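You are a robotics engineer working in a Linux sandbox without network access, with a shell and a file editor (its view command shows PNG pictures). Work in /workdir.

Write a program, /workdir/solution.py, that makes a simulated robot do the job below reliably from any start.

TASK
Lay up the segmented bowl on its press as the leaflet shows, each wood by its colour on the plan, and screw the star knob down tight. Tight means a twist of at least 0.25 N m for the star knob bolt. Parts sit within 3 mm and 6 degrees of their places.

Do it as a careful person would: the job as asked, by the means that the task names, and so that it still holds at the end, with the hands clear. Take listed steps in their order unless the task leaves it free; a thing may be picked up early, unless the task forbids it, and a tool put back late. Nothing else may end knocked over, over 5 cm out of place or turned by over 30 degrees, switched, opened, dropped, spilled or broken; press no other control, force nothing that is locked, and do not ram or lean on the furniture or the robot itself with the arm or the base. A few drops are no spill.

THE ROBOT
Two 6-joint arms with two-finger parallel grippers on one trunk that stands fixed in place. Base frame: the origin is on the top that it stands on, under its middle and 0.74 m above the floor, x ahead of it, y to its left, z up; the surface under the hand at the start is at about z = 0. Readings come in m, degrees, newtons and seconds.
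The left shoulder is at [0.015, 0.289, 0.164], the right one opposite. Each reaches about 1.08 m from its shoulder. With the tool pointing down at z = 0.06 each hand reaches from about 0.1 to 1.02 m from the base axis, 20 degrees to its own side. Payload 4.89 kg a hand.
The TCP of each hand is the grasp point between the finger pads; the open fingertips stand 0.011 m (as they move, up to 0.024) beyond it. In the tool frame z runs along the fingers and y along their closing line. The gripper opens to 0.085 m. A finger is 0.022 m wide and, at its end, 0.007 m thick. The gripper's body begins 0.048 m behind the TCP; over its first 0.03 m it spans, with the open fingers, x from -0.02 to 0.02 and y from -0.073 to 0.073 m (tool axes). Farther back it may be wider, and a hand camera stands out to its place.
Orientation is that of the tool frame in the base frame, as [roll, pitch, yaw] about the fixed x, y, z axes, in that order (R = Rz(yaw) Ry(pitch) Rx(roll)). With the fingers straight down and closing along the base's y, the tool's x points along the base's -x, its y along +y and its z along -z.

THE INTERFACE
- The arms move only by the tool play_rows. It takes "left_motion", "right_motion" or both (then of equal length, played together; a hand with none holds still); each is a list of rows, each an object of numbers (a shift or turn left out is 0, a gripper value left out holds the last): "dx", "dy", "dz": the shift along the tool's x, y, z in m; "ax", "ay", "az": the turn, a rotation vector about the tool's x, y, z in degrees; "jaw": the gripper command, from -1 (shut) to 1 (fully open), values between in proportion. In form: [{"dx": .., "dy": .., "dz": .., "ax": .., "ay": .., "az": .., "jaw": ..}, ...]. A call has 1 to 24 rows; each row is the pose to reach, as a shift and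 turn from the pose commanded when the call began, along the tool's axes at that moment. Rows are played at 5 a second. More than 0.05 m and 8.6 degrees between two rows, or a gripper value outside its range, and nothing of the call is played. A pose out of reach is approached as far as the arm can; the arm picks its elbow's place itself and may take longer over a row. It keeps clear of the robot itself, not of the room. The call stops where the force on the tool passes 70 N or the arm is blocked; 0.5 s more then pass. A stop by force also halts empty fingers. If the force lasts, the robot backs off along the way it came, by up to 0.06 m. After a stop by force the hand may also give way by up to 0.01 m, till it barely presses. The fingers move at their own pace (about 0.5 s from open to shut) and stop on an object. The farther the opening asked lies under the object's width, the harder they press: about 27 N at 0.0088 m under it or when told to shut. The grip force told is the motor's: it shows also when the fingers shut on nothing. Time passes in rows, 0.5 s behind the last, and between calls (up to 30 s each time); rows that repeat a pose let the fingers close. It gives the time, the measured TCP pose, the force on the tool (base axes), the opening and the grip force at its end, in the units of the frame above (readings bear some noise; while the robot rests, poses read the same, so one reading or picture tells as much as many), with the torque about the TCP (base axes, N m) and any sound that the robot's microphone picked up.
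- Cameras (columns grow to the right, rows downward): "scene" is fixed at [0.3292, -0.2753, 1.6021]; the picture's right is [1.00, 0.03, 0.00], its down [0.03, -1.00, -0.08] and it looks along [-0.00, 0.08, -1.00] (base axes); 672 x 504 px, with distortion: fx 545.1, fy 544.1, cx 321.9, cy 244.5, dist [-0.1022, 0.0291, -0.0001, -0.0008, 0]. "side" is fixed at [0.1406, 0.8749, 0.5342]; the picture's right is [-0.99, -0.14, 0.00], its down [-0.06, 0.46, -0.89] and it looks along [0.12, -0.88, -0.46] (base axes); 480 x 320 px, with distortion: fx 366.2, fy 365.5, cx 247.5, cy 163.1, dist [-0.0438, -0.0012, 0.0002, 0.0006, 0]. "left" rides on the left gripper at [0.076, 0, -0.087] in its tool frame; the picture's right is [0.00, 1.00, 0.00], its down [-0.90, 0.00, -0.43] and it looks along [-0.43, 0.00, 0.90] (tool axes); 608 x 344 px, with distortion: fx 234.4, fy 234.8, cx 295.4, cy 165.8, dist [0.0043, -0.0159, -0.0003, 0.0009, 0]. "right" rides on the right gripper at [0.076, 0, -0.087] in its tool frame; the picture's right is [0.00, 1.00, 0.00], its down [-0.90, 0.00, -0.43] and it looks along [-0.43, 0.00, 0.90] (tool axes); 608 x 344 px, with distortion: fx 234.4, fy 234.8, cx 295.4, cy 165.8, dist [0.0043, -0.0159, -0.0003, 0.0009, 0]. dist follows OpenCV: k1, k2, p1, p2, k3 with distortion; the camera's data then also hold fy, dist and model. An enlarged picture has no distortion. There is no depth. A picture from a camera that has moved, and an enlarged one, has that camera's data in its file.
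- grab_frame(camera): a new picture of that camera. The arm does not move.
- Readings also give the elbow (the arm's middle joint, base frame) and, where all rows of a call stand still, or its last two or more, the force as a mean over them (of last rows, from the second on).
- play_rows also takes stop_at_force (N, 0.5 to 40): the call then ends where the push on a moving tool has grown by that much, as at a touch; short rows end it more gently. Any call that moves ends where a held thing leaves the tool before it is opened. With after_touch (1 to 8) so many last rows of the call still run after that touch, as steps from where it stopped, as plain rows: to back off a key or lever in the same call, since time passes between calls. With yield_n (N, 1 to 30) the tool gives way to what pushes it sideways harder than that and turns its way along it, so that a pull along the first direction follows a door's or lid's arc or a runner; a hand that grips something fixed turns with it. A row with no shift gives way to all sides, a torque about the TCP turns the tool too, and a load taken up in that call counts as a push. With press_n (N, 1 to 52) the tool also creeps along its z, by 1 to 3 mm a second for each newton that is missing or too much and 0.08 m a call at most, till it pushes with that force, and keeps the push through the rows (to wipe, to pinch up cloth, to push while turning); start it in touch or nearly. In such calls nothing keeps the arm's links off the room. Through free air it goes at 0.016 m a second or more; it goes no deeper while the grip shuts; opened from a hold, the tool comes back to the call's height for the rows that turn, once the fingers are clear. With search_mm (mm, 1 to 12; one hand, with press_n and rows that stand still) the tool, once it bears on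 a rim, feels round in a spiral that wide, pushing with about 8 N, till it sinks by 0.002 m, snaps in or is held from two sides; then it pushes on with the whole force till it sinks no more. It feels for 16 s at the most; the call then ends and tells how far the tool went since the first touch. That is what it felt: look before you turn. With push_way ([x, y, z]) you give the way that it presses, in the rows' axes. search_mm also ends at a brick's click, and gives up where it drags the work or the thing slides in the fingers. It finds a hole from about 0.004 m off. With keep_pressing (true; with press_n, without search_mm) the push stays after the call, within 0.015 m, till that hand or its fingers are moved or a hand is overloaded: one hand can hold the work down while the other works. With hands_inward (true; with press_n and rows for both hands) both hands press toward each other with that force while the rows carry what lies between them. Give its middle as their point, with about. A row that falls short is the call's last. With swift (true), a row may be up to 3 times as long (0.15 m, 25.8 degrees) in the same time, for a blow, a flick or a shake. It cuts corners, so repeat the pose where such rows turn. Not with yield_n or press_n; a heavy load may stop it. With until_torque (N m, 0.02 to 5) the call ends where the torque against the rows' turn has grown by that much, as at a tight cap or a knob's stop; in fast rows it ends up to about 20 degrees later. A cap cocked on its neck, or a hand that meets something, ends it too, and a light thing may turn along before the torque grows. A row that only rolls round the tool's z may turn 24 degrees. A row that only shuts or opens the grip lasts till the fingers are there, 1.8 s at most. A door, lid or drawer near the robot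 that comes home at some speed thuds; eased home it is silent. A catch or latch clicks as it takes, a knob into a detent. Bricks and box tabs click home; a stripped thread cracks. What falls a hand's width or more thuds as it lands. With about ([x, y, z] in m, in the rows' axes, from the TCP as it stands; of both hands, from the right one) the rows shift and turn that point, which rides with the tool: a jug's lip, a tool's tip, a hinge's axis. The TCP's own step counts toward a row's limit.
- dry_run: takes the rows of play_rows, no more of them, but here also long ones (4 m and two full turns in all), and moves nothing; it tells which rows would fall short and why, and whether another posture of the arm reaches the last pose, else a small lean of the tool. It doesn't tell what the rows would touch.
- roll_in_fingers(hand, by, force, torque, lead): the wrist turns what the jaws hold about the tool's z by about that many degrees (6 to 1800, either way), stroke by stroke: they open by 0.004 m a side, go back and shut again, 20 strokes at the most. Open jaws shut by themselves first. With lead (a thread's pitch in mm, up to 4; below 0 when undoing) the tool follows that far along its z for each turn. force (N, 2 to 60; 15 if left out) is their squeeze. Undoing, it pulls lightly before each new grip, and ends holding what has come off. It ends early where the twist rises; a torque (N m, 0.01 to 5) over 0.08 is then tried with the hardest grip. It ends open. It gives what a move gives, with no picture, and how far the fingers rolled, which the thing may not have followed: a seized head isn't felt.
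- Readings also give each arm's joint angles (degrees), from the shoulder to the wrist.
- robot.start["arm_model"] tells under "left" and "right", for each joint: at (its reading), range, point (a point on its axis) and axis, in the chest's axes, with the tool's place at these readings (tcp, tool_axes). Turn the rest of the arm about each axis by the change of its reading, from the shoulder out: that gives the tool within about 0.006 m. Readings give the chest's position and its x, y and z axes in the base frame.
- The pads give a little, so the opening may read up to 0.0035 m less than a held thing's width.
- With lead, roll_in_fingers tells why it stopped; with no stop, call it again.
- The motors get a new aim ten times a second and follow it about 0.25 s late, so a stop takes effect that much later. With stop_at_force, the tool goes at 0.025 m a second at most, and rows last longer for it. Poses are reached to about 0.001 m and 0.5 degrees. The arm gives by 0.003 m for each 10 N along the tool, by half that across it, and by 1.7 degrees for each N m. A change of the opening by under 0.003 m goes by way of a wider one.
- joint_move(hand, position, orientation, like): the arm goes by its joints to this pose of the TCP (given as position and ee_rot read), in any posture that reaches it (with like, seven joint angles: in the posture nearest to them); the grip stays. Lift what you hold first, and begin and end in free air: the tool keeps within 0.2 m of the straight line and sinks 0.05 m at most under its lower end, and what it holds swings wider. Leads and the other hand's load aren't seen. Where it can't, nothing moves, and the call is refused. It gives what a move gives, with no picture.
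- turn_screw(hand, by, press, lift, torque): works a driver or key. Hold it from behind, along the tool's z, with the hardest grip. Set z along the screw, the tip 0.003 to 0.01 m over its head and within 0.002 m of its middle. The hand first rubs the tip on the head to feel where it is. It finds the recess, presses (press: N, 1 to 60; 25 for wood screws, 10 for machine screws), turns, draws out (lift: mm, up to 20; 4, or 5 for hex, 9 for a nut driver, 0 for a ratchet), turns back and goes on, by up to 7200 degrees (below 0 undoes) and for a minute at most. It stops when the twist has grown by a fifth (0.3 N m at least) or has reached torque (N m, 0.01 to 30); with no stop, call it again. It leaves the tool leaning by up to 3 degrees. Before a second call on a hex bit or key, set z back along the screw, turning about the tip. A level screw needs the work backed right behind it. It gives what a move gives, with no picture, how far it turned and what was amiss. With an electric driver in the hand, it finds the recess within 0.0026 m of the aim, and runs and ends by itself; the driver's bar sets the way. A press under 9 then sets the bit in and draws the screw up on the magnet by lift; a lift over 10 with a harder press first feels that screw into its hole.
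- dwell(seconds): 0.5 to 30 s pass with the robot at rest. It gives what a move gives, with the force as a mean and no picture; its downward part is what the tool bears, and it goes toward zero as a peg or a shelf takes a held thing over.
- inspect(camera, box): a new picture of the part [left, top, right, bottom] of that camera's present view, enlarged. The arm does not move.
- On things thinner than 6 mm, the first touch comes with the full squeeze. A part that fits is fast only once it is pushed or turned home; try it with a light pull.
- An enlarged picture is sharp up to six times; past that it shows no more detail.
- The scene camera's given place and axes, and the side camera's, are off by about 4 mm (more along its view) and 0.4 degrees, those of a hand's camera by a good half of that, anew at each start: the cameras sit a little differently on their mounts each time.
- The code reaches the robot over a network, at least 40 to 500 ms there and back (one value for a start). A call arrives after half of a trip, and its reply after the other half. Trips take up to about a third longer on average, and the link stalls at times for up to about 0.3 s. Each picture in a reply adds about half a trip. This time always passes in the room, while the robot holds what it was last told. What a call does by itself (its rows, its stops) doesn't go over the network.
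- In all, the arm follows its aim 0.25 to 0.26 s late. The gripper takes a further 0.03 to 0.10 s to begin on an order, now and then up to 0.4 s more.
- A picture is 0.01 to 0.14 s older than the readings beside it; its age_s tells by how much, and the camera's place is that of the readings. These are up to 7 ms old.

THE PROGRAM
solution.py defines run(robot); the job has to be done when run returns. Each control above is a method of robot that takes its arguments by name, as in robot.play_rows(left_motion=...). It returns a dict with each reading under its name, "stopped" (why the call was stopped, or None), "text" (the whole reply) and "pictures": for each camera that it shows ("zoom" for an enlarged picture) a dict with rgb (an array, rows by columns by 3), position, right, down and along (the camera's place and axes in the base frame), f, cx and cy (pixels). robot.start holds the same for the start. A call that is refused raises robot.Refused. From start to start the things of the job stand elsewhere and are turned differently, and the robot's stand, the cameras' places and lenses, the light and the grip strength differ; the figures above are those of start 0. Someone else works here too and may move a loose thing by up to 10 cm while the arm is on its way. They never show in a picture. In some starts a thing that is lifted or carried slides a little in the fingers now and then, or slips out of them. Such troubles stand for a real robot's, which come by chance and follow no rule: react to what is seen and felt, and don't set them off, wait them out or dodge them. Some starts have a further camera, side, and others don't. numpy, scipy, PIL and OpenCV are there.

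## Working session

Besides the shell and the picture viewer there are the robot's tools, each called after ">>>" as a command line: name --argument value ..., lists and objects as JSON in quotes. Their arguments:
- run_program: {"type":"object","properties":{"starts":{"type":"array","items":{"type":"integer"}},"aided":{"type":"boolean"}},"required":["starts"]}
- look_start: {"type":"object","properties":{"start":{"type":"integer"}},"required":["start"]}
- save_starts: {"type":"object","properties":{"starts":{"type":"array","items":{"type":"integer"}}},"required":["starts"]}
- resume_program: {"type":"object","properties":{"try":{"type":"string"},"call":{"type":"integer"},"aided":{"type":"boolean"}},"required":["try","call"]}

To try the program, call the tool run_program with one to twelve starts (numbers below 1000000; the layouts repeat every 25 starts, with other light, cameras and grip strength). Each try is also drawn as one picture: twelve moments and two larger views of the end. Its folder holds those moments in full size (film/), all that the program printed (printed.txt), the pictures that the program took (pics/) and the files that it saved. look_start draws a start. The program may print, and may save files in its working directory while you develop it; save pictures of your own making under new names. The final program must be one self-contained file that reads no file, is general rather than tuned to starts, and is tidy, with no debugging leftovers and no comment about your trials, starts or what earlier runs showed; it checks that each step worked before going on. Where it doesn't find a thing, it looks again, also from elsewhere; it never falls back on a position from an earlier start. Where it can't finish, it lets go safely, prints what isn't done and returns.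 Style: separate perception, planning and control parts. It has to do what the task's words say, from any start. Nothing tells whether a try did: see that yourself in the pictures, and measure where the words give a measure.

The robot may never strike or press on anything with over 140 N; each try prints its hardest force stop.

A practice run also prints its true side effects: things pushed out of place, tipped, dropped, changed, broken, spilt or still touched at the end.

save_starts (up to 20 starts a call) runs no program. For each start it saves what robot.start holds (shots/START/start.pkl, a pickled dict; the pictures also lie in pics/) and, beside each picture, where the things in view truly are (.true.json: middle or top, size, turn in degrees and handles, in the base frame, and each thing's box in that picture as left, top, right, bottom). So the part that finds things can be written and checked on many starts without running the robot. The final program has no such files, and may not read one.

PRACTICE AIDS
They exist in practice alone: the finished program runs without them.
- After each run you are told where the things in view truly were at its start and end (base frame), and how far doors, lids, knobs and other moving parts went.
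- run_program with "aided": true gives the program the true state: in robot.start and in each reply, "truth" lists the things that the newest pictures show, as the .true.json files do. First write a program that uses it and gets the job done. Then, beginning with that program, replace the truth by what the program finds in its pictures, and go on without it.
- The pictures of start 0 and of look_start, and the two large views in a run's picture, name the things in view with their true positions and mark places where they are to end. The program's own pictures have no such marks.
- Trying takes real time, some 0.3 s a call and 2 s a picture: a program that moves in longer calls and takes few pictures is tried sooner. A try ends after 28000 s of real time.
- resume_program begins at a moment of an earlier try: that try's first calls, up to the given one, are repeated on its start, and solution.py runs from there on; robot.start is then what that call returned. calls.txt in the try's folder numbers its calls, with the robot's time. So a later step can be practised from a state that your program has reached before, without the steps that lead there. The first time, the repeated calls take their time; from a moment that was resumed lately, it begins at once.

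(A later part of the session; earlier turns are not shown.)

```bash
cd /workdir; cat src/50_job.py
```

```text
# ======================================================================================
# The job
# ======================================================================================

# yaw and tilt of the tool, and its distance from the middle of the plan
CALIBRATION_VIEWS = ((0, 0, 130), (90, 20, 100), (180, 0, 110), (-90, -15, 170), (-150, 20, 150), (45, -20, 100))
# how far above its seat each part first engages; the bolt's thread keeps it above its own
ENGAGEMENT = {PLATE: SPIGOT_HEIGHT, WASHER: BOSS_TOP - RECESS_FLOOR, BOLT: SHAFT_LENGTH + 4}
# places of the table at which a hand's camera looks for a missing part
LOOKOUTS = [(x, y, 0.0) for y in (-430, 0, 430) for x in (200, 520)]
TIGHT_TWIST, STROKE, KNOB_OPENING = 0.5, 240.0, 2 * KNOB_RADIUS + 12
MOST_TROUBLES_IN_A_ROW, MOST_STEPS = 8, 80


class Job:
    """The steps of the work. load is the part in the working hand and held its pose in the tool
    frame; at_stake is the part being dealt with, whose place is in doubt after a trouble;
    shaken are the seated parts that a trouble may have shifted; knob_start is the height
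    of the knob's top before its first turn."""

    def __init__(self, robot):
        self.link = Link(robot)
        self.arms = {side: Arm(self.link, side) for side in ("left", "right")}
        self.world = World([arm.chain.shoulder for arm in self.arms.values()])
        self.planner = Planner(self.world, {side: arm.chain for side, arm in self.arms.items()})
        self.scene_error = np.eye(4)
        self.working = None
        self.load = self.held = self.at_stake = None
        self.shaken, self.knob_start = [], 0.0
        self.ready = self.tight = False

    @property
    def arm(self):
        return self.arms[self.working]

    def other(self, arm):
        return self.arms[self.planner.other(arm.side)]

    @property
    def balls(self):
        return np.vstack([arm.balls for arm in self.arms.values()])

    # ---- Getting about

    def go(self, arm, goal, opening=None):
        """Brings an arm through free air to joint angles, or to a tool pose."""
        joints = goal if goal.ndim == 1 else arm.chain.joints(goal)[0]
        if np.isnan(joints).any():
            raise Trouble(f"a pose is out of the {arm.side} arm's reach")
        load, held = (self.load, self.held) if arm.side == self.working else (None, None)
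        space = self.planner.space(arm.side, max(arm.opening, opening or 0), load, held, self.other(arm).balls)
        arm.travel(space, joints, opening)

    def reaches(self, arm, tool):
        """Tries to bring an empty, open hand to a pose to look from; returns whether it got there."""
        try:
            self.go(arm, tool, FULL_OPENING)
        except Trouble as trouble:
            print(f"a view is left out: {trouble}")
            return False
        return True

    def feel_to(self, tool, force=8.0):
        """Moves the working hand slowly to a pose at which it should meet nothing."""
        stopped = self.arm.move(tool, stop_at_force=force)
        if stopped or apart(self.arm.pose, tool)[0] > 6:
            raise Trouble(f"the {self.working} hand did not get to its place: {stopped or 'it fell short'}")

    def park(self):
        for arm in self.arms.values():
            if np.abs(arm.joints - self.planner.parking).max() > 4:
                self.go(arm, self.planner.parking)
        self.working = None

    def call_up(self, side):
        """Lets an arm work, with the other one out of its way."""
        if self.working != side:
            self.park()
        self.working = side

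    # ---- Looking

    def overview(self):
        """A top view of the whole table from the scene camera, and the robot's balls."""
        self.park()
        tiles = [tile.placed(self.scene_error @ tile.pose) for tile in self.link.tiles("scene", 3)]
        return top_view(tiles, (-110, 860), (-810, 710), 1.0), self.balls

    def calibrate(self, plan):
        """Measures the plan with the working hand's camera, and with it how that camera is mounted."""
        arm, views = self.arm, []
        middle = plan.pose[:3, 3] + PLAN_HEIGHT * UP
        tools = np.array([frame(middle) @ turn("z", yaw) @ turn("y", tilt) @ DOWN @ shift(z=-distance)
                          for yaw, tilt, distance in CALIBRATION_VIEWS])
        tools = tools[self.planner.space(arm.side, FULL_OPENING).room_along(tools) > TRAVEL_MARGIN]
        for tool in tools[np.argsort(arm.chain.joints(tools)[:, 5])]:
            if self.reaches(arm, tool):
                views.append(arm.look(circle(middle, PRESS_RADIUS, 16)[:, :3], 20))
        things = self.world.things()
        plan = fit_plan(plan, views, things, np.zeros(6), (18, 10, 5))[0]
        plan, error, support = fit_plan(plan, views, things, (4, 4, 4, 0.5, 0.5, 0.5), (7, 4, 2, 1))
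        if len(views) < 3 or support < 0.6:
            raise Trouble(f"the {arm.side} camera does not make out the plan")
        arm.camera_error, arm.table_tint = arm.camera_error @ error, self.world.table_tint(views)
        return plan

    def get_ready(self):
        """Finds everything, and makes the three cameras agree on where the press is."""
        view, balls = self.overview()
        self.world.find_fixtures(view, balls)
        self.world.find_loose(view, balls, 18)
        plans = []
        for side in ("right", "left"):
            self.call_up(side)
            plans.append(self.calibrate(self.world.plan))
        pose = plans[0].pose @ from_twist(to_twist(inverse(plans[0].pose) @ plans[1].pose) / 2)
        correction = pose @ inverse(self.world.plan.pose)
        self.scene_error, view = correction @ self.scene_error, view.placed(correction @ view.pose)
        self.world.find_fixtures(view, balls)
        self.world.plan.pose = pose
        self.world.find_loose(view, balls, 8)
        if all(self.make_way(thing) for thing in self.world.loose if thing.shape is HOLDER):
            self.planner.parking = PARKED
        self.ready = True
        self.survey()

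    def look_at(self, place, distance, count, border):
        """Views of a place and a border round it from different sides, as far as a hand gets there."""
        side, tools = self.planner.viewpoints(place, distance, count)
        for tool in tools:
            self.call_up(side)
            if self.reaches(self.arm, tool):
                yield self.arm.look(place[None], border)[0], self.balls

    def suspects(self, overview, leads):
        """Places at which a missing part may lie: seen from above, last known, or seen from a hand."""
        yield from self.world.odd_places(overview)
        yield from map(self.world.resting_place, leads)
        for lookout in leads + LOOKOUTS:
            for view in self.look_at(np.array(lookout), 220, 2, 1000):
                yield from self.world.odd_places(view)

    def hunt(self, overview, leads):
        """Looks closely at one suspect place after another, until no part is missing."""
        suspects, visited = self.suspects(overview, leads), []
        while self.world.missing() and len(visited) < 14 and (place := next(suspects, None)) is not None:
            if all(length(place - other) > 20 for other in visited):
                visited.append(place)
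                largest = max(self.world.missing(), key=lambda shape: shape.reach)
                views = list(self.look_at(place, 70 + largest.reach, 3, 2 * largest.reach + hunting_leeway(largest)))
                for shape in self.world.missing() if views else ():
                    thing = anywhere(shape, place, views, self.world)
                    print("   hunt", shape.name, place, len(views), thing and (thing.centre, lean(thing.pose))) #DEV
                    if thing is not None:
                        self.world.note_found(thing)

    def survey(self):
        """Finds the loose things afresh; where the part at stake was, only a close look counts."""
        overview, leads = self.overview(), []
        if self.at_stake in self.world.loose:
            self.world.loose.remove(self.at_stake)
            leads.append(self.at_stake.centre)
        self.at_stake = None
        self.world.find_loose(*overview, 8)
        for lead in leads:
            self.world.forget_near(lead)
        self.hunt(overview, leads)

    def check_shaken(self):
        """Once the view of the press is free, looks whether parts were knocked off their seats, and where to."""
        while self.shaken and not self.world.astray():
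            thing = self.shaken.pop()
            views = self.look_at(thing.centre, 70 + thing.shape.reach, 2, thing.shape.reach + 15)
            poses = (at_rest(thing, view, self.world, 3.0) for view in views)
            sits = (Thing(thing.shape, pose).sits_at(thing.pose) for pose in poses if pose is not None)
            if not self.world.covered(thing) and not any(sits):
                print(f"a {thing.shape.name} is no longer seen on its seat")
                self.world.note_loose(thing)
                self.at_stake = thing
                self.survey()

    def measure(self, thing, doubt):
        """Brings the pose of a thing that rests up to date, from where the hand is."""
        pose = at_rest(thing, self.arm.look(thing.corners, doubt + 6), self.world, doubt)
        if pose is None:
            raise Trouble(f"the {thing.shape.name} is not where it was")
        thing.pose = pose

    def check_load(self):
        self.load.pose = self.arm.pose @ self.held
        if not self.arm.holds_something:
            raise Trouble(f"the {self.load.shape.name} has slipped out of the fingers")

    def side_views(self):
        """The load as the idle hand sees it along the line of the pads: one view, or none."""
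        helper, views = self.other(self.arm), []
        tools = self.planner.crosswise(helper.side, self.load.centre, self.arm.pose[:3, 1], self.arm.balls)
        for tool in itertools.islice(tools, 3):
            if self.reaches(helper, tool):
                views.append((helper.look(self.load.corners, 20)[0], self.balls))
                break
        self.go(helper, self.planner.parking)
        return views

    def measure_load(self, from_two_sides=False):
        """Brings the pose of the thing in the hand up to date."""
        self.check_load()
        views = self.side_views() if from_two_sides else []
        thing, tool = self.load, self.arm.pose
        pose = in_hand(thing, [*views, self.arm.look(thing.corners, 14)], self.world, tool)
        if pose is None:
            raise Trouble(f"the {thing.shape.name} is not seen in the hand")
        thing.pose = spun_like(pose, thing.pose) if thing.shape in TURNED_PARTS else pose
        self.held = inverse(tool) @ thing.pose

    # ---- Handling

    def grasp(self, transfer):
        arm, thing, grip = self.arm, transfer.thing, transfer.grip
        self.go(arm, thing.pose @ grip.tool @ shift(z=-HOVER), transfer.opening)
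        for back, doubt in ((32.0, 6.0), (0.0, 1.5)):
            self.measure(thing, doubt)
            tool = thing.pose @ grip.tool
            self.feel_to(tool @ shift(z=-back))
            arm.settle(tool @ shift(z=-back), 0.8, 2)
        arm.set_opening(0)
        if not -5.5 < arm.opening - grip.width < 4:
            arm.set_opening(transfer.opening)
            raise Trouble(f"the fingers did not close on the {thing.shape.name}")

    def pick(self, transfer):
        self.grasp(transfer)
        self.load, self.held = transfer.thing, inverse(transfer.grip.tool)
        if self.arm.play(self.planner.way_out(transfer, max(10.0, self.rise_off_press()))):
            raise Trouble(f"the {self.load.shape.name} was not lifted")

    def make_way(self, holder):
        """Shifts the bolt holder just out of the shoulders' sweep, if it stands in it; returns whether it is clear."""
        transfer = self.planner.out_of_sweep(holder) if self.planner.in_sweep(holder.pose) else None
        if transfer is not None:
            self.call_up(transfer.side)
            self.grasp(transfer)
            tool = transfer.target @ transfer.grip.tool
            self.feel_to(shift(z=3) @ self.arm.pose)
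            self.feel_to(shift(z=3) @ tool)
            self.arm.move(shift(z=-2) @ tool, stop_at_force=4)
            self.arm.set_opening(transfer.opening)
            self.arm.move(self.arm.pose @ shift(z=-HOVER))
            holder.pose = transfer.target
            self.measure(holder, 3.0)
            print("shifted: bolt holder, out of the arm's way")
        return not self.planner.in_sweep(holder.pose)

    def rise_off_press(self):
        """How far the load has to go straight up to be clear of the press."""
        self.load.pose = self.arm.pose @ self.held
        if not self.world.over_press(self.load.centre):
            return 0.0
        return max(0.0, self.world.stack_top() + 12 - self.load.corners[:, 2].min())

    def release(self):
        """Lets go of the load where it is and draws the hand back."""
        arm, thing = self.arm, self.load
        thing.pose = arm.pose @ self.held
        arm.set_opening(arm.opening + 11)
        self.load = self.held = None
        arm.move(arm.pose @ shift(z=-HOVER))

    def tool_for(self, pose):
        return pose @ inverse(self.held)

    def set_down(self, target):
        """Sets the load down on the table."""
        self.go(self.arm, self.tool_for(shift(z=45) @ target))
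        with contextlib.suppress(Trouble):
            self.measure_load()
        self.check_load()
        self.arm.move(self.tool_for(shift(z=-4) @ target), stop_at_force=4)
        self.release()

    def line_up(self, seat, height):
        """Brings the load from its waiting height to one just above its seat; wedges come in from outside."""
        if self.load.shape in SEGMENTS:
            self.feel_to(self.tool_for(seat @ shift(0, 3, 35)))
            self.feel_to(self.tool_for(seat @ shift(0, 3, height + 1)))
        self.feel_to(self.tool_for(seat @ shift(z=height)))

    def lower(self, seat, search):
        """Lowers the load onto its seat; returns whether it got there."""
        arm, shape = self.arm, self.load.shape
        slack = THREAD_TRAVEL + 1.5 if shape is BOLT else 1.6

        def height():
            return (arm.pose @ self.held)[2, 3] - seat[2, 3]

        if shape is BOLT:
            through_plate = seat @ shift(z=SHAFT_LENGTH - WASHER_HEIGHT - RECESS_FLOOR - 5)
            seat = frame((*self.world.plan.pose[:2, 3], seat[2, 3]), seat[:3, :3])
            ways = [through_plate, seat @ shift(z=25), seat @ shift(z=-2)]
        else:
            ways = [seat @ shift(z=-2.5)]
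        for pose in ways:
            stopped = arm.move(self.tool_for(pose), 12, stop_at_force=10)
            self.check_load()
            if stopped and "force" not in stopped:
                raise Trouble(f"lowering the {shape.name}: {stopped}")
            if stopped and height() > slack:
                caught_at = height()
                arm.push_down(15, **({"search_mm": 3} if search else {}))
                if height() > caught_at - 2:
                    break
        print("lowered", to_twist(inverse(seat) @ arm.pose @ self.held)) #DEV
        return height() < slack

    def seat(self, seat):
        """Fits the load onto the press and checks that it sits there."""
        thing, shape = self.load, self.load.shape
        self.go(self.arm, self.tool_for(shift(z=waiting_height(shape)) @ seat))
        self.measure_load(from_two_sides=shape is BOLT)
        entry = ENGAGEMENT.get(shape, DOWEL_HEIGHT) + 3
        self.line_up(seat, entry)
        for attempt in range(3):
            self.measure_load(from_two_sides=shape is BOLT)
            self.arm.settle(self.tool_for(seat @ shift(z=entry)), 0.5)
            if self.lower(seat, attempt > 0):
                break
            self.arm.move(shift(z=entry + seat[2, 3] - (self.arm.pose @ self.held)[2, 3]) @ self.arm.pose, 12)
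        else:
            raise Trouble(f"the {shape.name} does not go onto its seat")
        self.release()
        if shape is not BOLT:
            self.measure(thing, 3.0)
            print("SEATED", to_twist(inverse(seat) @ thing.pose)) #DEV
            if not thing.sits_at(seat):
                raise Trouble(f"the {shape.name} does not sit in its place")
            distance, angle = thing.offset_from(seat)
            print(f"seated: {shape.name}, {distance:.1f} mm and {angle:.1f} degrees from its place")
        self.world.note_seated(thing)

    def transfer_next(self, shape):
        self.at_stake = next((thing for thing in self.world.loose if thing.shape is shape and not thing.at_ease), None)
        transfer, final = self.planner.next_transfer(shape, self.working)
        print("==", transfer.thing.shape.name, transfer.side, final, transfer.thing.pose[:3, 3], transfer.gap, round(transfer.cost, 1), round(lean(transfer.thing.pose @ transfer.grip.tool @ DOWN)), transfer.grip.width) #DEV
        self.at_stake = transfer.thing
        self.call_up(transfer.side)
        self.planner.failed.append((transfer.side, transfer.thing.pose @ transfer.grip.tool))
        self.pick(transfer)
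        if final:
            self.seat(transfer.target)
        else:
            self.set_down(transfer.target)
        self.planner.failed.pop()
        self.at_stake = None

    # ---- The star knob

    def over_knob(self, height):
        """The working hand's pose, set upright on the press's axis with the TCP at a height."""
        return flat(*self.world.plan.pose[:2, 3], height, bearing(-self.arm.pose[:3, 0])) @ DOWN

    def feel_knob(self):
        """Touches the knob with shut fingers; returns the height of its top."""
        down_top = self.world.on_press(WASHER).pose[2, 3] + WASHER_HEIGHT + KNOB_TOP
        above = self.over_knob(down_top + 50)
        self.feel_to(above)
        self.arm.set_opening(0)
        self.arm.move(self.over_knob(down_top + fingertip(0) - 10), stop_at_force=4)
        top = self.arm.pose[2, 3] - fingertip(0)
        self.arm.move(above)
        self.arm.set_opening(KNOB_OPENING)
        print("knob gap", top - down_top) #DEV
        if not -7 < top - down_top < THREAD_TRAVEL + 6:
            self.at_stake = self.world.on_press(BOLT)
            self.world.note_loose(self.at_stake)
            raise Trouble("the star knob is not where it should stand")
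        self.knob_start = max(self.knob_start, top)
        return top

    def grip_knob(self, top, wound_to):
        """Winds the wrist to an angle and closes the fingers on the knob, whose top is at a height."""
        arm, width = self.arm, 2 * KNOB_RADIUS
        arm.roll(wound_to - arm.joints[5], 23.5)
        grip = self.over_knob(top - 15 + fingertip(width))
        self.feel_to(grip)
        arm.settle(grip, 0.5)
        arm.close_gently(width)
        if not width - 6 < arm.opening < width + 4:
            raise Trouble("the fingers did not close on the star knob")

    def twist_tight(self):
        """Turns on in small steps until the twist, which chatters, is high enough on average; returns it, or 0."""
        twists = []
        while len(twists) < 30 and self.arm.joints[5] < JOINT_HIGH[5]:
            self.arm.roll(2, 2)
            twists.append(self.arm.torque[2])
            if len(twists) >= 5 and np.mean(twists[-5:]) > TIGHT_TWIST:
                print("twists", np.array(twists)) #DEV
                return np.mean(twists[-5:])
        print("twists not", np.array(twists)) #DEV
        return 0.0

    def screw_down(self):
        """Turns the knob stroke by stroke until it is tight."""
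        arm, top, turned = self.arm, self.feel_knob(), 0.0
        for _ in range(12):
            self.grip_knob(top - THREAD_PITCH * turned / 360, -150)
            start = arm.joints[5]
            resists = any(arm.roll(STROKE / 2, 8, until_torque=0.2) for _ in range(2))
            twist = self.twist_tight() if resists else 0.0
            turned += arm.joints[5] - start
            arm.set_opening(KNOB_OPENING)
            if twist:
                print(f"tightened: star knob, by {turned:.0f} degrees to a twist of {twist:.2f} N m")
                return
        raise Trouble("the star knob does not get tight")

    def take_apart(self, top):
        """Undoes the knob. All that covers the segments then counts as astray, so it comes off and they are checked."""
        for height in np.arange(top, self.knob_start + 1, THREAD_PITCH * STROKE / 360):
            self.grip_knob(min(height, self.knob_start), STROKE / 2)
            for _ in range(2):
                self.arm.roll(-STROKE / 2, 8)
            self.arm.set_opening(KNOB_OPENING)
        self.arm.move(self.over_knob(self.knob_start + 60))
        for shape in (BOLT, WASHER, PLATE, RING):
            self.world.note_loose(self.world.on_press(shape))
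        self.shaken = list(self.world.seated)

    def tighten(self):
        """Screws the knob down. It goes down by its whole thread only if every part lies flat under it."""
        self.call_up("right")
        x, y, z = self.world.on_press(BOLT).pose[:3, 3]
        tools = np.array([flat(x, y, z + 100, yaw) @ DOWN for yaw in range(0, 360, 15)])
        self.go(self.arm, tools[np.nanargmin(np.abs(self.arm.chain.joints(tools)[:, 5]))])
        self.screw_down()
        top = self.feel_knob()
        too_high = THREAD_TRAVEL - (self.knob_start - top)
        print("too high", too_high) #DEV
        if too_high > 1.2:
            print(f"the lay-up stands {too_high:.1f} mm too high, so it is opened again")
            self.take_apart(top)
        else:
            self.tight = True

    # ---- The whole

    def put_load_away(self):
        """Sets the load down on a free place of the table or, where there is no way to one, right below."""
        arm, thing = self.arm, self.load
        arm.move(shift(z=self.rise_off_press()) @ arm.pose, 12)
        hold = Transfer(arm.side, thing, Grip(inverse(self.held), arm.opening, 0.0, False), 5.0, 0.0)
        options = self.planner.onto_table(thing, [hold])
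        if options:
            self.set_down(options[0].target)
        else:
            arm.move(shift(z=-5 - thing.corners[:, 2].min()) @ arm.pose, stop_at_force=4)
            self.release()

    def free_hand(self):
        """Empties the working hand and draws it back."""
        if self.load is not None:
            self.load.pose = self.arm.pose @ self.held
            if self.arm.holds_something:
                self.put_load_away()
            else:
                self.load.pose = frame(self.world.resting_place(self.load.centre) - self.load.centre) @ self.load.pose
            self.load = self.held = None
        if self.working is not None:
            if self.arm.holds_something:
                self.arm.set_opening(self.arm.opening + 11)
            if self.arm.pose[2, 3] < 200:
                self.arm.move(self.arm.pose @ shift(z=-45), stop_at_force=15)

    def note_shaken(self):
        """After a trouble over the bowl, none of the seated parts is taken for granted."""
        if self.load is not None:
            self.load.pose = self.arm.pose @ self.held
        if self.at_stake is not None and self.world.over_bowl(self.at_stake):
            self.shaken = list(self.world.seated)

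    def take_step(self, after_trouble):
        """Does the next piece of work in the leaflet's order."""
        if after_trouble:
            self.note_shaken()
            self.free_hand()
        if not self.ready:
            self.get_ready()
            return
        if after_trouble:
            self.survey()
        self.check_shaken()
        if self.world.unseated():
            self.transfer_next(self.world.unseated()[0])
        else:
            self.tighten()

    def finish(self):
        """Lets go, takes the hands out of the way and says how the job stands."""
        for step in (self.free_hand, self.park):
            try:
                step()
            except Trouble as trouble:
                print(f"trouble: {trouble}")
        for shape in self.world.unseated():
            print(f"not done: {COUNTS[shape] - self.world.count(shape)} x {shape.name} not on the press")
        print("done: the bowl is laid up and the star knob is tight" if self.tight
              else "not done: the star knob is not tight")

    def carry_out(self):
        troubles = 0
        for _ in range(MOST_STEPS):
            try:
                self.take_step(troubles > 0)
                troubles = 0
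            except (Trouble, ValueError, cv2.error) as trouble:  # a fit that breaks down is a trouble too
                print(f"trouble: {trouble}")
                troubles += 1
            if self.tight or troubles > MOST_TROUBLES_IN_A_ROW:
                break


def run(robot):
    job = Job(robot)
    try:
        job.carry_out()
    finally:
        job.finish()
```

```bash
cd /workdir; cat src/32_transfer.py src/31_space.py; cat dev/hooks.py
```

```text
HOVER, LEAST_ROOM, EASY = 70.0, 1.0, 10.0


@dataclass(eq=False)
class Transfer:
    """A thing, the grip and arm that take it, the gap beside each open finger, and where it goes."""
    side: str
    thing: Thing
    grip: Grip
    gap: float
    cost: float
    target: np.ndarray = None

    @property
    def opening(self):
        return min(FULL_OPENING, self.grip.width + 2 * self.gap)


def waiting_height(shape):
    """How far above its seat a part waits before it goes down."""
    return SHAFT_LENGTH + 20 if shape is BOLT else 45.0


def tightness(room):
    return 8 / (np.maximum(room, 0) + 0.5)


def by_cost(option):
    return option.cost


def first_of(options):
    return next(iter(options), None)


class Planner:
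    """Chooses arms, grips and places. The arm that does not work is taken to be parked."""

    def __init__(self, world, chains):
        self.world, self.chains = world, chains
        self.parking, self.failed = DRAWN_BACK, []

    def other(self, side):
        return next(name for name in self.chains if name != side)

    def space(self, side, opening, without=None, held=None, other_arm=None):
        """The room of an arm; held is the pose in the tool frame of the thing left out."""
        if other_arm is None:
            other_arm = arm_balls(self.chains[self.other(side)], self.parking, FULL_OPENING)
        load = np.zeros((0, 3)) if held is None else carry(held, without.shape.skin)
        return Space(self.chains[side], self.world.things(without), other_arm, opening, load)

    def way_in(self, side, tools, opening, without):
        """The least room for the open hand on its way along the tool to each pose."""
        space, room = self.space(side, opening, without), np.full(len(tools), 40.0)
        for back in (0, 12, 28, 48, HOVER):
            alive = room > 0
            room[alive] = np.minimum(room[alive], space.room_along(tools[alive] @ shift(z=-back)))
        return room

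    def way_out(self, hold, rise):
        """The hand's poses as it lifts a thing: up and back the way it came, unless either would catch on something."""
        tool = hold.thing.pose @ hold.grip.tool
        outward = heading(bearing(hold.thing.centre - self.world.plan.pose[:3, 3]))
        lifted, drawn_out = shift(z=rise) @ tool, frame(40 * outward + 8 * UP) @ tool
        corners = ((lifted, lifted @ shift(z=10 - HOVER)), (lifted, shift(z=HOVER - 10) @ lifted),
                   (drawn_out, shift(z=rise + HOVER - 18) @ drawn_out))
        space = self.space(hold.side, hold.grip.width, hold.thing, inverse(hold.grip.tool))

        def cost(corner, end):
            poses = straight(tool, corner, 8, ROW_SWING) + straight(corner, end, 8, ROW_SWING)
            return tightness(space.room_along(np.array(poses))).sum()

        corner, end = corners[np.argmin([cost(*pair) + 3 * rank for rank, pair in enumerate(corners)])]
        return straight(tool, corner, 12, ROW_SWING) + straight(corner, end, 30, ROW_SWING)

    def holds(self, side, thing, grips):
        """The grips with which an arm can take a thing as it lies."""
        options = []
        for width in {grip.width for grip in grips}:
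            chosen = [grip for grip in grips if grip.width == width and (thing.pose @ grip.tool)[2, 2] < -0.4]
            tools = np.reshape([thing.pose @ grip.tool for grip in chosen], (-1, 4, 4))
            shut = self.space(side, width, thing).room_along(tools)
            gaps = np.array([6.0, 4.5, 3.0])
            rooms = np.array([np.minimum(shut, self.way_in(side, tools, width + 2 * gap, thing)) for gap in gaps])
            costs = tightness(rooms) + tightness(gaps)[:, None]
            for index, (grip, tool) in enumerate(zip(chosen, tools)):
                best = np.argmin(costs[:, index])
                if rooms[best, index] > LEAST_ROOM:
                    tries = sum(name == side and max(apart(tool, other)) < 12 for name, other in self.failed)
                    cost = costs[best, index] + grip.cost + 0.02 * lean(tool @ DOWN) + 6 * tries
                    options.append(Transfer(side, thing, grip, gaps[best], cost))
        return options

    def deliveries(self, hold, targets):
        """A hold completed by each of the targets at which the arm can set the thing down."""
        side, thing, grip = hold.side, hold.thing, hold.grip
        targets = np.array([target for target in targets if (target @ grip.tool)[2, 2] < -0.15]).reshape(-1, 4, 4)
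        tools, chain = targets @ grip.tool, self.chains[side]
        room = self.way_in(side, tools, grip.width + 8, thing)
        loaded = self.space(side, grip.width, thing, inverse(grip.tool))
        alive = room > LEAST_ROOM
        room[alive] = np.minimum(room[alive], loaded.room_along(shift(z=waiting_height(thing.shape)) @ tools[alive]))
        joints, start = chain.joints(tools), chain.joints(thing.pose @ grip.tool)
        slack = np.min(np.minimum(joints - JOINT_LOW, JOINT_HIGH - joints), 1)
        costs = hold.cost + tightness(room) + tightness(slack) + 0.004 * np.abs(joints - start).sum(1)
        return [Transfer(side, thing, grip, hold.gap, cost + 0.02 * lean(tool @ DOWN), target)
                for target, tool, cost, free in zip(targets, tools, costs, room) if free > LEAST_ROOM]

    def onto_press(self, things, working):
        """The ways to take one of some things of a kind straight to a seat, best first."""
        options = []
        for side, thing in itertools.product(self.chains, things):
            holds = self.holds(side, thing, [grip for grip in thing.shape.grips if grip.exact])
            for hold in sorted(holds, key=by_cost)[:12]:
                options += self.deliveries(hold, self.world.seats(thing.shape))
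        return sorted(options, key=lambda option: option.cost + 2.5 * (option.side != working))

    def watched(self, options):
        """The first of some ways to seat the bolt at which the other hand can see it from the side."""
        different = {}
        for option in options:
            different.setdefault((option.side, round(bearing((option.target @ option.grip.tool)[:3, 1]) / 45)), option)
        for option in different.values():
            pose, chain = shift(z=waiting_height(BOLT)) @ option.target, self.chains[option.side]
            tool = pose @ option.grip.tool
            arm = arm_balls(chain, chain.joints(tool)[0], option.grip.width)
            side_views = self.crosswise(self.other(option.side), carry(pose, BOLT.centre), tool[:3, 1], arm)
            if first_of(side_views) is not None:
                return option
        return first_of(options)

    def free_places(self, thing):
        """Places on the table with room for a thing and a hand round it, the nearest first."""
        places = np.array([(x, y, 12.0) for x in range(240, 580, 30) for y in range(-510, 460, 30)])
        room = np.min([other.distance(places) for other in self.world.things(thing)], 0) - thing.shape.reach
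        costs = length(places - thing.centre) + 6 * np.maximum(45 - room, 0)
        return [places[index] * (1, 1, 0) for index in np.argsort(costs) if room[index] > 8]

    def onto_rest(self, thing, holds, rest, places):
        """For holds of a thing, the best way to each pose in which it lies in a rest at one of some places."""
        usable, best = [hold for hold in holds if (rest @ hold.grip.tool)[2, 2] < -0.4][:16], {}
        centred = shift(*-carry(rest, thing.shape.centre)[:2]) @ rest
        for rank, place in enumerate(places):
            targets = [frame(place) @ turn("z", yaw) @ centred for yaw in range(0, 360, 30)]
            for option in sorted((option for hold in usable for option in self.deliveries(hold, targets)), key=by_cost):
                best.setdefault(option.target.tobytes(), replace(option, cost=option.cost + 0.5 * rank))
        return sorted(best.values(), key=by_cost)

    def onto_table(self, thing, holds):
        """For holds of a thing, the ways to set it down on a free place, best first.

        They share the most useful rest that can be reached; failing all, the thing stays as it is turned.
        """
        places = self.free_places(thing)[:18:3]
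        rests = (*thing.shape.rests, resting(thing.shape.solids, -thing.pose[2, :3]))
        return next(filter(None, (self.onto_rest(thing, holds, rest, places) for rest in rests)), [])

    def onward(self, thing, working):
        """The best next step for a thing that lies on the table: to the press, or into a more useful rest."""
        if thing.at_ease:
            return first_of(self.onto_press([thing], working))
        better = itertools.takewhile(lambda rest: rest[2, :3] @ thing.pose[2, :3] < 0.99, thing.shape.rests)
        holds, place = self.all_holds(thing), thing.centre * (1, 1, 0)
        return first_of(option for rest in better for option in self.onto_rest(thing, holds, rest, [place]))

    def _cost_from(self, option):
        """What it would cost to go on from where an option sets a thing down."""
        thing, pose = option.thing, option.thing.pose
        thing.pose = option.target
        onward = self.onward(thing, option.side)
        thing.pose = pose
        return math.inf if onward is None else onward.cost

    def all_holds(self, thing):
        holds = [hold for side in self.chains for hold in self.holds(side, thing, thing.shape.grips)]
        return sorted(holds, key=by_cost)

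    def aside(self, thing, needed):
        """The best way to move a thing to a free place: if it is needed, so that it can go on from there."""
        options, judged = self.onto_table(thing, self.all_holds(thing)), []
        for option in options[:30] if needed else ():
            judged.append(replace(option, cost=max(option.cost, self._cost_from(option))))
            if judged[-1].cost < max(EASY, option.cost + 1):
                break
        judged = [option for option in judged if option.cost < math.inf]
        return min(judged if judged or (needed and thing.at_ease) else options, key=by_cost, default=None)

    def blockers(self, thing):
        """The parts without which a thing could be taken that now cannot."""
        loose, found = self.world.loose, []
        for other in [] if self.all_holds(thing) else self.world.near(thing, 90):
            if other in loose and other.shape in COUNTS:
                self.world.loose = [kept for kept in loose if kept is not other]
                found += [other] if self.all_holds(thing) else []
                self.world.loose = loose
        return found

    def next_transfer(self, shape, working):
        """The next step towards seating a part of a kind, and whether it ends at the seat.

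        A part that lies astray on the press is first taken off it.
        """
        astray = self.world.astray()
        if astray and (clearing := self.aside(astray[0], astray[0].shape is shape)):
            return clearing, False
        things = [thing for thing in astray if thing.shape is shape]
        things = things or [thing for thing in self.world.loose if thing.shape is shape]
        if not things:
            raise Trouble(f"no {shape.name} is in sight")
        direct = (self.watched if shape is BOLT else first_of)(self.onto_press(things, working))
        if direct is not None and direct.cost < EASY:
            return direct, True
        detour = min(filter(None, (self.aside(thing, True) for thing in things)), key=by_cost, default=None)
        if direct is not None and (detour is None or direct.cost < detour.cost + 3):
            return direct, True
        for thing in things:
            for other in [] if detour else self.blockers(thing):
                detour = detour or self.aside(other, False)
        if detour is None:
            raise Trouble(f"there is no way to take the {shape.name}")
        return detour, False

    def in_sweep(self, pose, margin=0.0):
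        """Whether a shoulder could strike the bolt holder at a pose."""
        return any(length(pose[:2, 3] - chain.shoulder[:2]) < SHOULDER_SWEEP + margin for chain in self.chains.values())

    def out_of_sweep(self, holder):
        """The best way to shift the bolt holder by a little, so that the shoulders pass it; or None."""
        others, options = self.world.near(holder), []
        targets = [frame(step * heading(way)) @ holder.pose for step in range(12, 41, 4) for way in range(0, 360, 10)]
        targets = np.reshape([target for target in targets if not self.in_sweep(target, 6)], (-1, 4, 4))
        rooms = [min([8.0] + [Thing(HOLDER, target).room_to(other) for other in others]) for target in targets]
        costs = 0.1 * length(targets[:, :3, 3] - holder.pose[:3, 3]) - 0.3 * np.array(rooms)
        for hold in self.all_holds(holder)[:12]:
            free = self.way_in(hold.side, targets @ hold.grip.tool, hold.opening, holder) > LEAST_ROOM
            options += [replace(hold, cost=hold.cost + cost, target=target)
                        for target, cost in zip(targets[free], costs[free])]
        return min(options, key=by_cost, default=None)

    def round_about(self, side, place, distance, tilts, other_arm=None):
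        """Free tool poses at a distance from a place, from which an arm's camera sees it."""
        tools = np.array([frame(place) @ turn("z", yaw) @ turn("y", tilt) @ DOWN @ shift(z=-distance)
                          for tilt in tilts for yaw in range(0, 360, 15)])
        return tools[self.space(side, FULL_OPENING, other_arm=other_arm).room_along(tools) > TRAVEL_MARGIN]

    def viewpoints(self, place, distance, count):
        """An arm, and tool poses from which its camera sees a place from different sides."""
        free = {side: self.round_about(side, place, distance, (0, -15, 15)) for side in self.chains}
        side = max(free, key=lambda name: len(free[name]))
        eyes, chosen = (free[side] @ CAMERA_MOUNT)[:, :3, 3], []
        while len(chosen) < min(count, len(eyes)):
            chosen.append(np.argmax(length(eyes[:, None] - eyes[chosen]).min(1, initial=1e3)))
        return side, free[side][chosen]

    def crosswise(self, side, place, way, other_arm):
        """Tool poses, easy for a parked arm to get to, from which it sees a place nearly along a line; best first."""
        tools = np.vstack([self.round_about(side, place, distance, (-15, -30, -45), other_arm)
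                           for distance in (140, 190)])
        rays = (tools @ CAMERA_MOUNT)[:, :3, 3] - place
        space = self.space(side, FULL_OPENING, other_arm=other_arm)
        for tool in tools[np.argsort(-np.abs(rays @ way) / length(rays) ** 1.5)][:30]:
            if space.route(self.parking, space.chain.joints(tool)[0], [TRAVEL_MARGIN], 40) is not None:
                yield tool


ARM_MARGIN, TRAVEL_MARGIN = 13.0, 24.0
# the robot itself keeps about this far from the other arm, from the bases and from its own upper arm
KEEP_OUT = np.array([12.0, 29.0, 28.0])
# Parked, an arm hides nothing, but on the way there its shoulder swings low over the table.
PARKED = np.array([-160.0, 15.0, 65.0, 80.0, 90.0, 0.0])
DRAWN_BACK = np.array([120.0, -45.0, 120.0, 75.0, 90.0, 0.0])
# how far from an arm's base the bolt holder has to stand to be clear of that swing
SHOULDER_SWEEP = 222.0


def as_balls(limbs, names):
    """Some limbs as centres (poses x balls x 3) and radii."""
    chosen = [limbs[name] for name in names]
    return (np.concatenate([centres for centres, _ in chosen], 1),
            np.concatenate([np.full(centres.shape[1], radius) for centres, radius in chosen]))


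def arm_balls(chain, joints, opening):
    """A whole arm as rows of (x, y, z, radius)."""
    limbs, hand = chain.limbs(joints), hand_balls(opening)
    centres, radii = as_balls(limbs, limbs)
    return np.vstack([np.c_[centres[0], radii], np.c_[carry(chain.tools(joints)[0], hand[:, :3]), hand[:, 3]]])


def between_balls(centres, radii, others, other_radii):
    """For each pose, the least room between two sets of balls."""
    squares = (np.sum(centres**2, -1)[:, :, None] + np.sum(others**2, -1)[:, None]
               - 2 * centres @ others.swapaxes(1, 2))
    return np.min(np.sqrt(np.maximum(squares, 0)) - radii[:, None] - other_radii, (1, 2))


def room_to_things(centres, radii, things, horizon=40.0):
    """For each pose, the least room between balls and things, up to the horizon."""
    room = np.full(len(centres), horizon)
    lowest = centres[..., 2] - radii
    for thing in things:
        poses, balls = np.nonzero(lowest < thing.corners[:, 2].max() + horizon)
        points = centres[poses, balls]
        near = length(points - thing.centre) < thing.shape.reach + radii[balls] + horizon
        if near.any():
            np.minimum.at(room, poses[near], thing.distance(points[near]) - radii[balls[near]])
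    return room


@dataclass
class Space:
    """The room that one arm has, with its fingers at an opening and perhaps a load between them."""
    chain: Chain
    things: list
    other_arm: np.ndarray
    opening: float
    load: np.ndarray = field(default_factory=lambda: np.zeros((0, 3)))

    def room(self, joints):
        """For each row of joint angles, the least room anywhere; far below zero where out of reach."""
        joints = np.atleast_2d(joints)
        room = np.full(len(joints), -99.0)
        valid = ~np.isnan(joints[:, 0])
        if valid.any():
            room[valid] = self._room(joints[valid])
        return room

    def _room(self, joints):
        tools, limbs = self.chain.tools(joints), self.chain.limbs(joints)
        balls = np.vstack([hand_balls(self.opening), np.c_[self.load, np.full(len(self.load), 2.0)]])
        hand = balls[:, :3] @ tools[:, :3, :3].swapaxes(1, 2) + tools[:, None, :3, 3]
        shoulder, shoulder_radii = as_balls(limbs, ("shoulder",))
        arm, arm_radii = as_balls(limbs, ("upper arm", "elbow", "forearm", "wrist 1", "wrist 2", "wrist 3"))
        centres, radii = np.concatenate([hand, arm], 1), np.r_[balls[:, 3], arm_radii + ARM_MARGIN]
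        bases = [thing for thing in self.things if thing.shape is ARM_BASE]
        rest = [thing for thing in self.things if thing.shape is not ARM_BASE]
        wrist, wrist_radii = as_balls(limbs, ("wrist 2", "wrist 3"))
        front, front_radii = np.concatenate([hand, wrist], 1), np.r_[balls[:, 3], wrist_radii]
        robot = np.c_[np.minimum(between_balls(centres, radii, self.other_arm[None, :, :3], self.other_arm[:, 3]),
                                 between_balls(hand, balls[:, 3], *as_balls(limbs, ("forearm",)))),
                      room_to_things(front, front_radii, bases, 70.0),
                      between_balls(front, front_radii, *as_balls(limbs, ("shoulder", "upper arm")))]
        # Those limits are only roughly known, so a pose just within them counts as tight, not as barred.
        spare = (robot - KEEP_OUT).min(1)
        spare = np.maximum(2 * spare, 2 + 0.2 * spare)
        table = np.min(centres[..., 2] - radii, 1)
        # The shoulder only turns on the spot, so any room at all is enough for it.
        turning = 8 * room_to_things(shoulder, shoulder_radii - 8, rest)
        return np.min([room_to_things(centres, radii, rest), turning, spare, table + 1], 0)

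    def room_along(self, tools):
        return self.room(self.chain.joints(tools))

    def sweep(self, way, step=12.0):
        """Joint angles at short steps along a way through joint space."""
        pieces = [way[:1]]
        for start, end in zip(way, way[1:]):
            span = np.abs(end - start) @ np.radians([800, 800, 550, 350, 300, 150])
            pieces.append(spaced(start, end, 2 + int(span / step))[1:])
        return np.vstack(pieces)

    def _is_free(self, way, ends, margin):
        """Whether a way keeps a margin, which may shrink towards its two ends."""
        for step in (80.0, 14.0):
            joints = self.sweep(way, step)
            places = self.chain.tools(joints)[:, :3, 3]
            needed = np.min([room - 2 + 0.2 * length(places - place) for place, room in ends], 0)
            if np.any(self.room(joints) < np.minimum(needed, margin)):
                return False
        return True

    def _raised(self, tool, height, sideways=(0, 0)):
        return self.chain.joints(shift(*sideways, max(0.0, height - tool[2, 3])) @ tool)[0]

    def _ways(self, start, goal, detours):
        """Ways to try: straight, then ever higher, then with a swing of its own, then by random detours."""
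        first, last = self.chain.tools([start, goal])
        yield [start, goal]
        for height in (130, 165, 200, 250, 320, 400):
            yield [start, self._raised(first, height), self._raised(last, height), goal]
        yield [start, np.r_[start[0], goal[1:]], goal]
        chance = np.random.default_rng(0)
        for attempt in range(detours):
            ends = [self._raised(tool, chance.uniform(120, 400), chance.normal(0, 50, 2)) for tool in (first, last)]
            middle = (ends[0] + ends[1]) / 2 + chance.normal(0, (15, 15, 15, 0, 0, 40))
            middle[3] += middle[1] + middle[2] - (ends[0] + ends[1])[1:3].sum() / 2
            yield [start, ends[0], *[np.clip(middle, JOINT_LOW, JOINT_HIGH)] * (attempt % 2), ends[1], goal]

    def route(self, start, goal, margins=(TRAVEL_MARGIN, TRAVEL_MARGIN / 2, 5.0), detours=500):
        """A free way between two sets of joint angles, or None. The way back is the same one."""
        order = 1 if start[0] <= goal[0] else -1
        stations = [start, goal][::order]
        ends = list(zip(self.chain.tools(stations)[:, :3, 3], self.room(stations)))
        for margin in margins:
            for way in map(np.array, self._ways(*stations, detours)):
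                if not np.isnan(way).any() and self._is_free(way, ends, margin):
                    return way[::order]
        return None
import pickle, time as _time, builtins, traceback
np.set_printoptions(suppress=True, precision=2, linewidth=200)
_log = open('log.txt', 'w')
_n = [0]
LIMIT = 2600
def print(*a, **k):
    builtins.print(*a, file=_log, flush=True)
_call = Link.call
def _logged(self, control, **a):
    _n[0] += 1
    r = _call(self, control, **a)
    if r.get('time_s', 0) > LIMIT: raise SystemError('time limit of the practice run')
    if control not in ('inspect',):
        extra = {k: v for k, v in a.items() if 'motion' not in k}
        rows = [len(v) for k, v in a.items() if 'motion' in k]
        if r.get('stopped') or control != 'play_rows' or any('sound' in k or 'hear' in k for k in r) or 'press_n' in a:
            print(f'   [{_n[0]} t={r.get("time_s")}] {control} {rows} {extra} ->', ' | '.join(l for l in r['text'].split('\n') if not l.startswith(('time_s','left_','right_','chest')) and 'joints allow' not in l)[:420].replace('the force on the tool changed by as much as was asked; the commanded pose now lies on the row\'s line, as far along as the tool got','FORCE'))
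    return r
Link.call = _logged
_fits = [0]
def _record(kind, thing, out, support, views, others, **more):
    _fits[0] += 1
    print(f'   fit{_fits[0]} call{_n[0]} {thing.shape.name} sup {support:.2f} {kind} moved', to_twist(inverse(thing.pose) @ out.pose), 'at', out.pose[:3, 3])
    ims = []
    for pic, balls in views:
        im = pic.rgb.copy()
        for t, col in ((thing, (0, 120, 255)), (out, (255, 0, 255))):
            P = carry(t.pose, outline(t, pic.eye)[:, :3])
            for u in pic.project(P[in_sight(P, pic.eye, [t, *others], balls)]):
                if abs(u).max() < 4000: cv2.circle(im, tuple(np.round(u * 8).astype(int)), 8 if t is out else 4, col, -1, cv2.LINE_AA, 3)
        ims.append(im)
    cv2.imwrite(f'fit{_fits[0]:03d}.jpg', np.vstack([cv2.resize(i, (608, i.shape[0] * 608 // i.shape[1])) for i in ims])[..., ::-1])
    pickle.dump(dict(shape=thing.shape.name, pose=thing.pose, out=out.pose, views=[((cv2.imencode('.png', p.rgb)[1], p.pose, p.focal, p.centre, p.table_tint), b) for p, b in views],
                     others=[(o.shape.name, o.pose) for o in others], **more), open(f'fit{_fits[0]:03d}.pkl', 'wb'))
_refine, _follow, _anywhere, _all = refine, follow, anywhere, []
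def refine(*a):
    r = _refine(*a); _all.append(r); return r
def follow(thing, views, world, narrow, reaches, wide, axes):
    _all.clear()
    pose = _follow(thing, views, world, narrow, reaches, wide, axes)
    out, support = next((r for r in _all if r[0].pose is pose), max(_all, key=lambda r: r[1]))
    _record(('' if len(_all) == 1 else f'SEARCHED({_all[0][1]:.2f})') + ('' if pose is not None else ' REJECTED'), thing, out, support, views, world.near(thing), spread=narrow, reaches=reaches, axes=axes)
    return pose
def anywhere(shape, place, views, world):
    _all.clear()
    thing = _anywhere(shape, place, views, world)
    out, support = max(_all, key=lambda r: r[1])
    _record('ANYWHERE' + ('' if thing else ' REJECTED'), Thing(shape, frame(place)), thing or out, support, views, world.near(out), place=place)
    return thing
_fit_plan = fit_plan
def fit_plan(plan, views, *a):
    r = _fit_plan(plan, views, *a)
    print('   plan', len(views), to_twist(r[0].pose), r[0].red_at, 'cam', to_twist(r[1]), round(r[2], 2))
    return r
def save_state(job, name):
    w = job.world
    pickle.dump(dict(cam={s: a.camera_error for s, a in job.arms.items()}, tint={s: a.table_tint for s, a in job.arms.items()}, stake=w.loose.index(job.at_stake) if job.at_stake in w.loose else None, scene=job.scene_error, plan=(w.plan.pose, w.plan.red_at), working=job.working, n=_n[0],
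                     start={k: (v if k != 'pictures' else {c: {**p, 'rgb': np.asarray(p['rgb']).shape} for c, p in v.items()}) for k, v in job.link.robot.start.items() if k in ('pictures', 'arm_model', 'chest position')},
                     load=job.load and w.loose.index(job.load), held=job.held,
                     **{k: [(t.shape.name, t.pose) for t in getattr(w, k)] for k in ('fixtures', 'loose', 'seated')}), open(name + '.pkl', 'wb'))
SHAPES = {s.name: s for s in (*COUNTS, HOLDER, LEAFLET, PRESS, UNSEEN, MAST, ROOM, ARM_BASE)}
def load_state(robot, blob):
    import base64
    d = pickle.loads(base64.b64decode(blob))
    st = d['start']
    for p in st['pictures'].values(): p['rgb'] = np.zeros(p['rgb'], np.uint8)
    class R:
        start = {**robot.start, **st}
        def __getattr__(self, k): return getattr(robot, k)
    job = Job(R()); w = job.world
    _n[0] = d['n']
    job.link.call('dwell', seconds=0.5)
    w.plan = Plan(*d['plan']); w.room = Thing(ROOM, shift(*w.plan.pose[:2, 3]))
    for s, a in job.arms.items(): a.camera_error = d['cam'][s]; a.table_tint = d.get('tint', {}).get(s)
    job.scene_error, job.working, job.ready = d['scene'], d['working'], True
    for k in ('fixtures', 'loose', 'seated'): setattr(w, k, [Thing(SHAPES[n], p) for n, p in d[k]])
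    if d['held'] is not None: job.load, job.held = w.loose[d['load']], d['held']
    if d.get('stake') is not None: job.at_stake = w.loose[d['stake']]
    return job
def _wrap(name):
    f = getattr(Job, name)
    def g(self, *a, **k):
        if self.ready:
            save_state(self, f'state{_n[0]:04d}'); print(f'-- {name} after call {_n[0]} t={self.link.reading["time_s"]} real={_time.time() - _t0:.0f} cpu={_time.process_time():.0f}')
        return f(self, *a, **k)
    setattr(Job, name, g)
_t0 = _time.time()
for _name in ('transfer_next', 'free_hand', 'tighten'): _wrap(_name)
_find_loose = World.find_loose
def _fl(self, view, balls, doubt):
    _find_loose(self, view, balls, doubt)
    print('   survey', _n[0], 'missing', [s.name for s in self.missing()], 'low', [(t.shape.name, round(getattr(t, 'score', 1), 2)) for t in self.loose if getattr(t, 'score', 1) < 0.6])
    im = view.rgb.copy()
    for o in self.loose + self.fixtures:
        cv2.drawContours(im, cv2.findContours(silhouette(view, o).astype(np.uint8), cv2.RETR_LIST, cv2.CHAIN_APPROX_NONE)[0], -1, (255, 0, 255), 1)
    cv2.imwrite(f'survey{_n[0]:04d}.jpg', im[..., ::-1])
    pickle.dump(((cv2.imencode('.png', view.rgb)[1], view.pose, view.focal, view.centre), balls), open(f'survey{_n[0]:04d}.pkl', 'wb'))
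World.find_loose = _fl
_run = run
def run(robot):
    try: _run(robot)
    except Exception:
        print(traceback.format_exc()); raise
    finally:
        print('END real', round(_time.time() - _t0), 'cpu', round(_time.process_time()))
```

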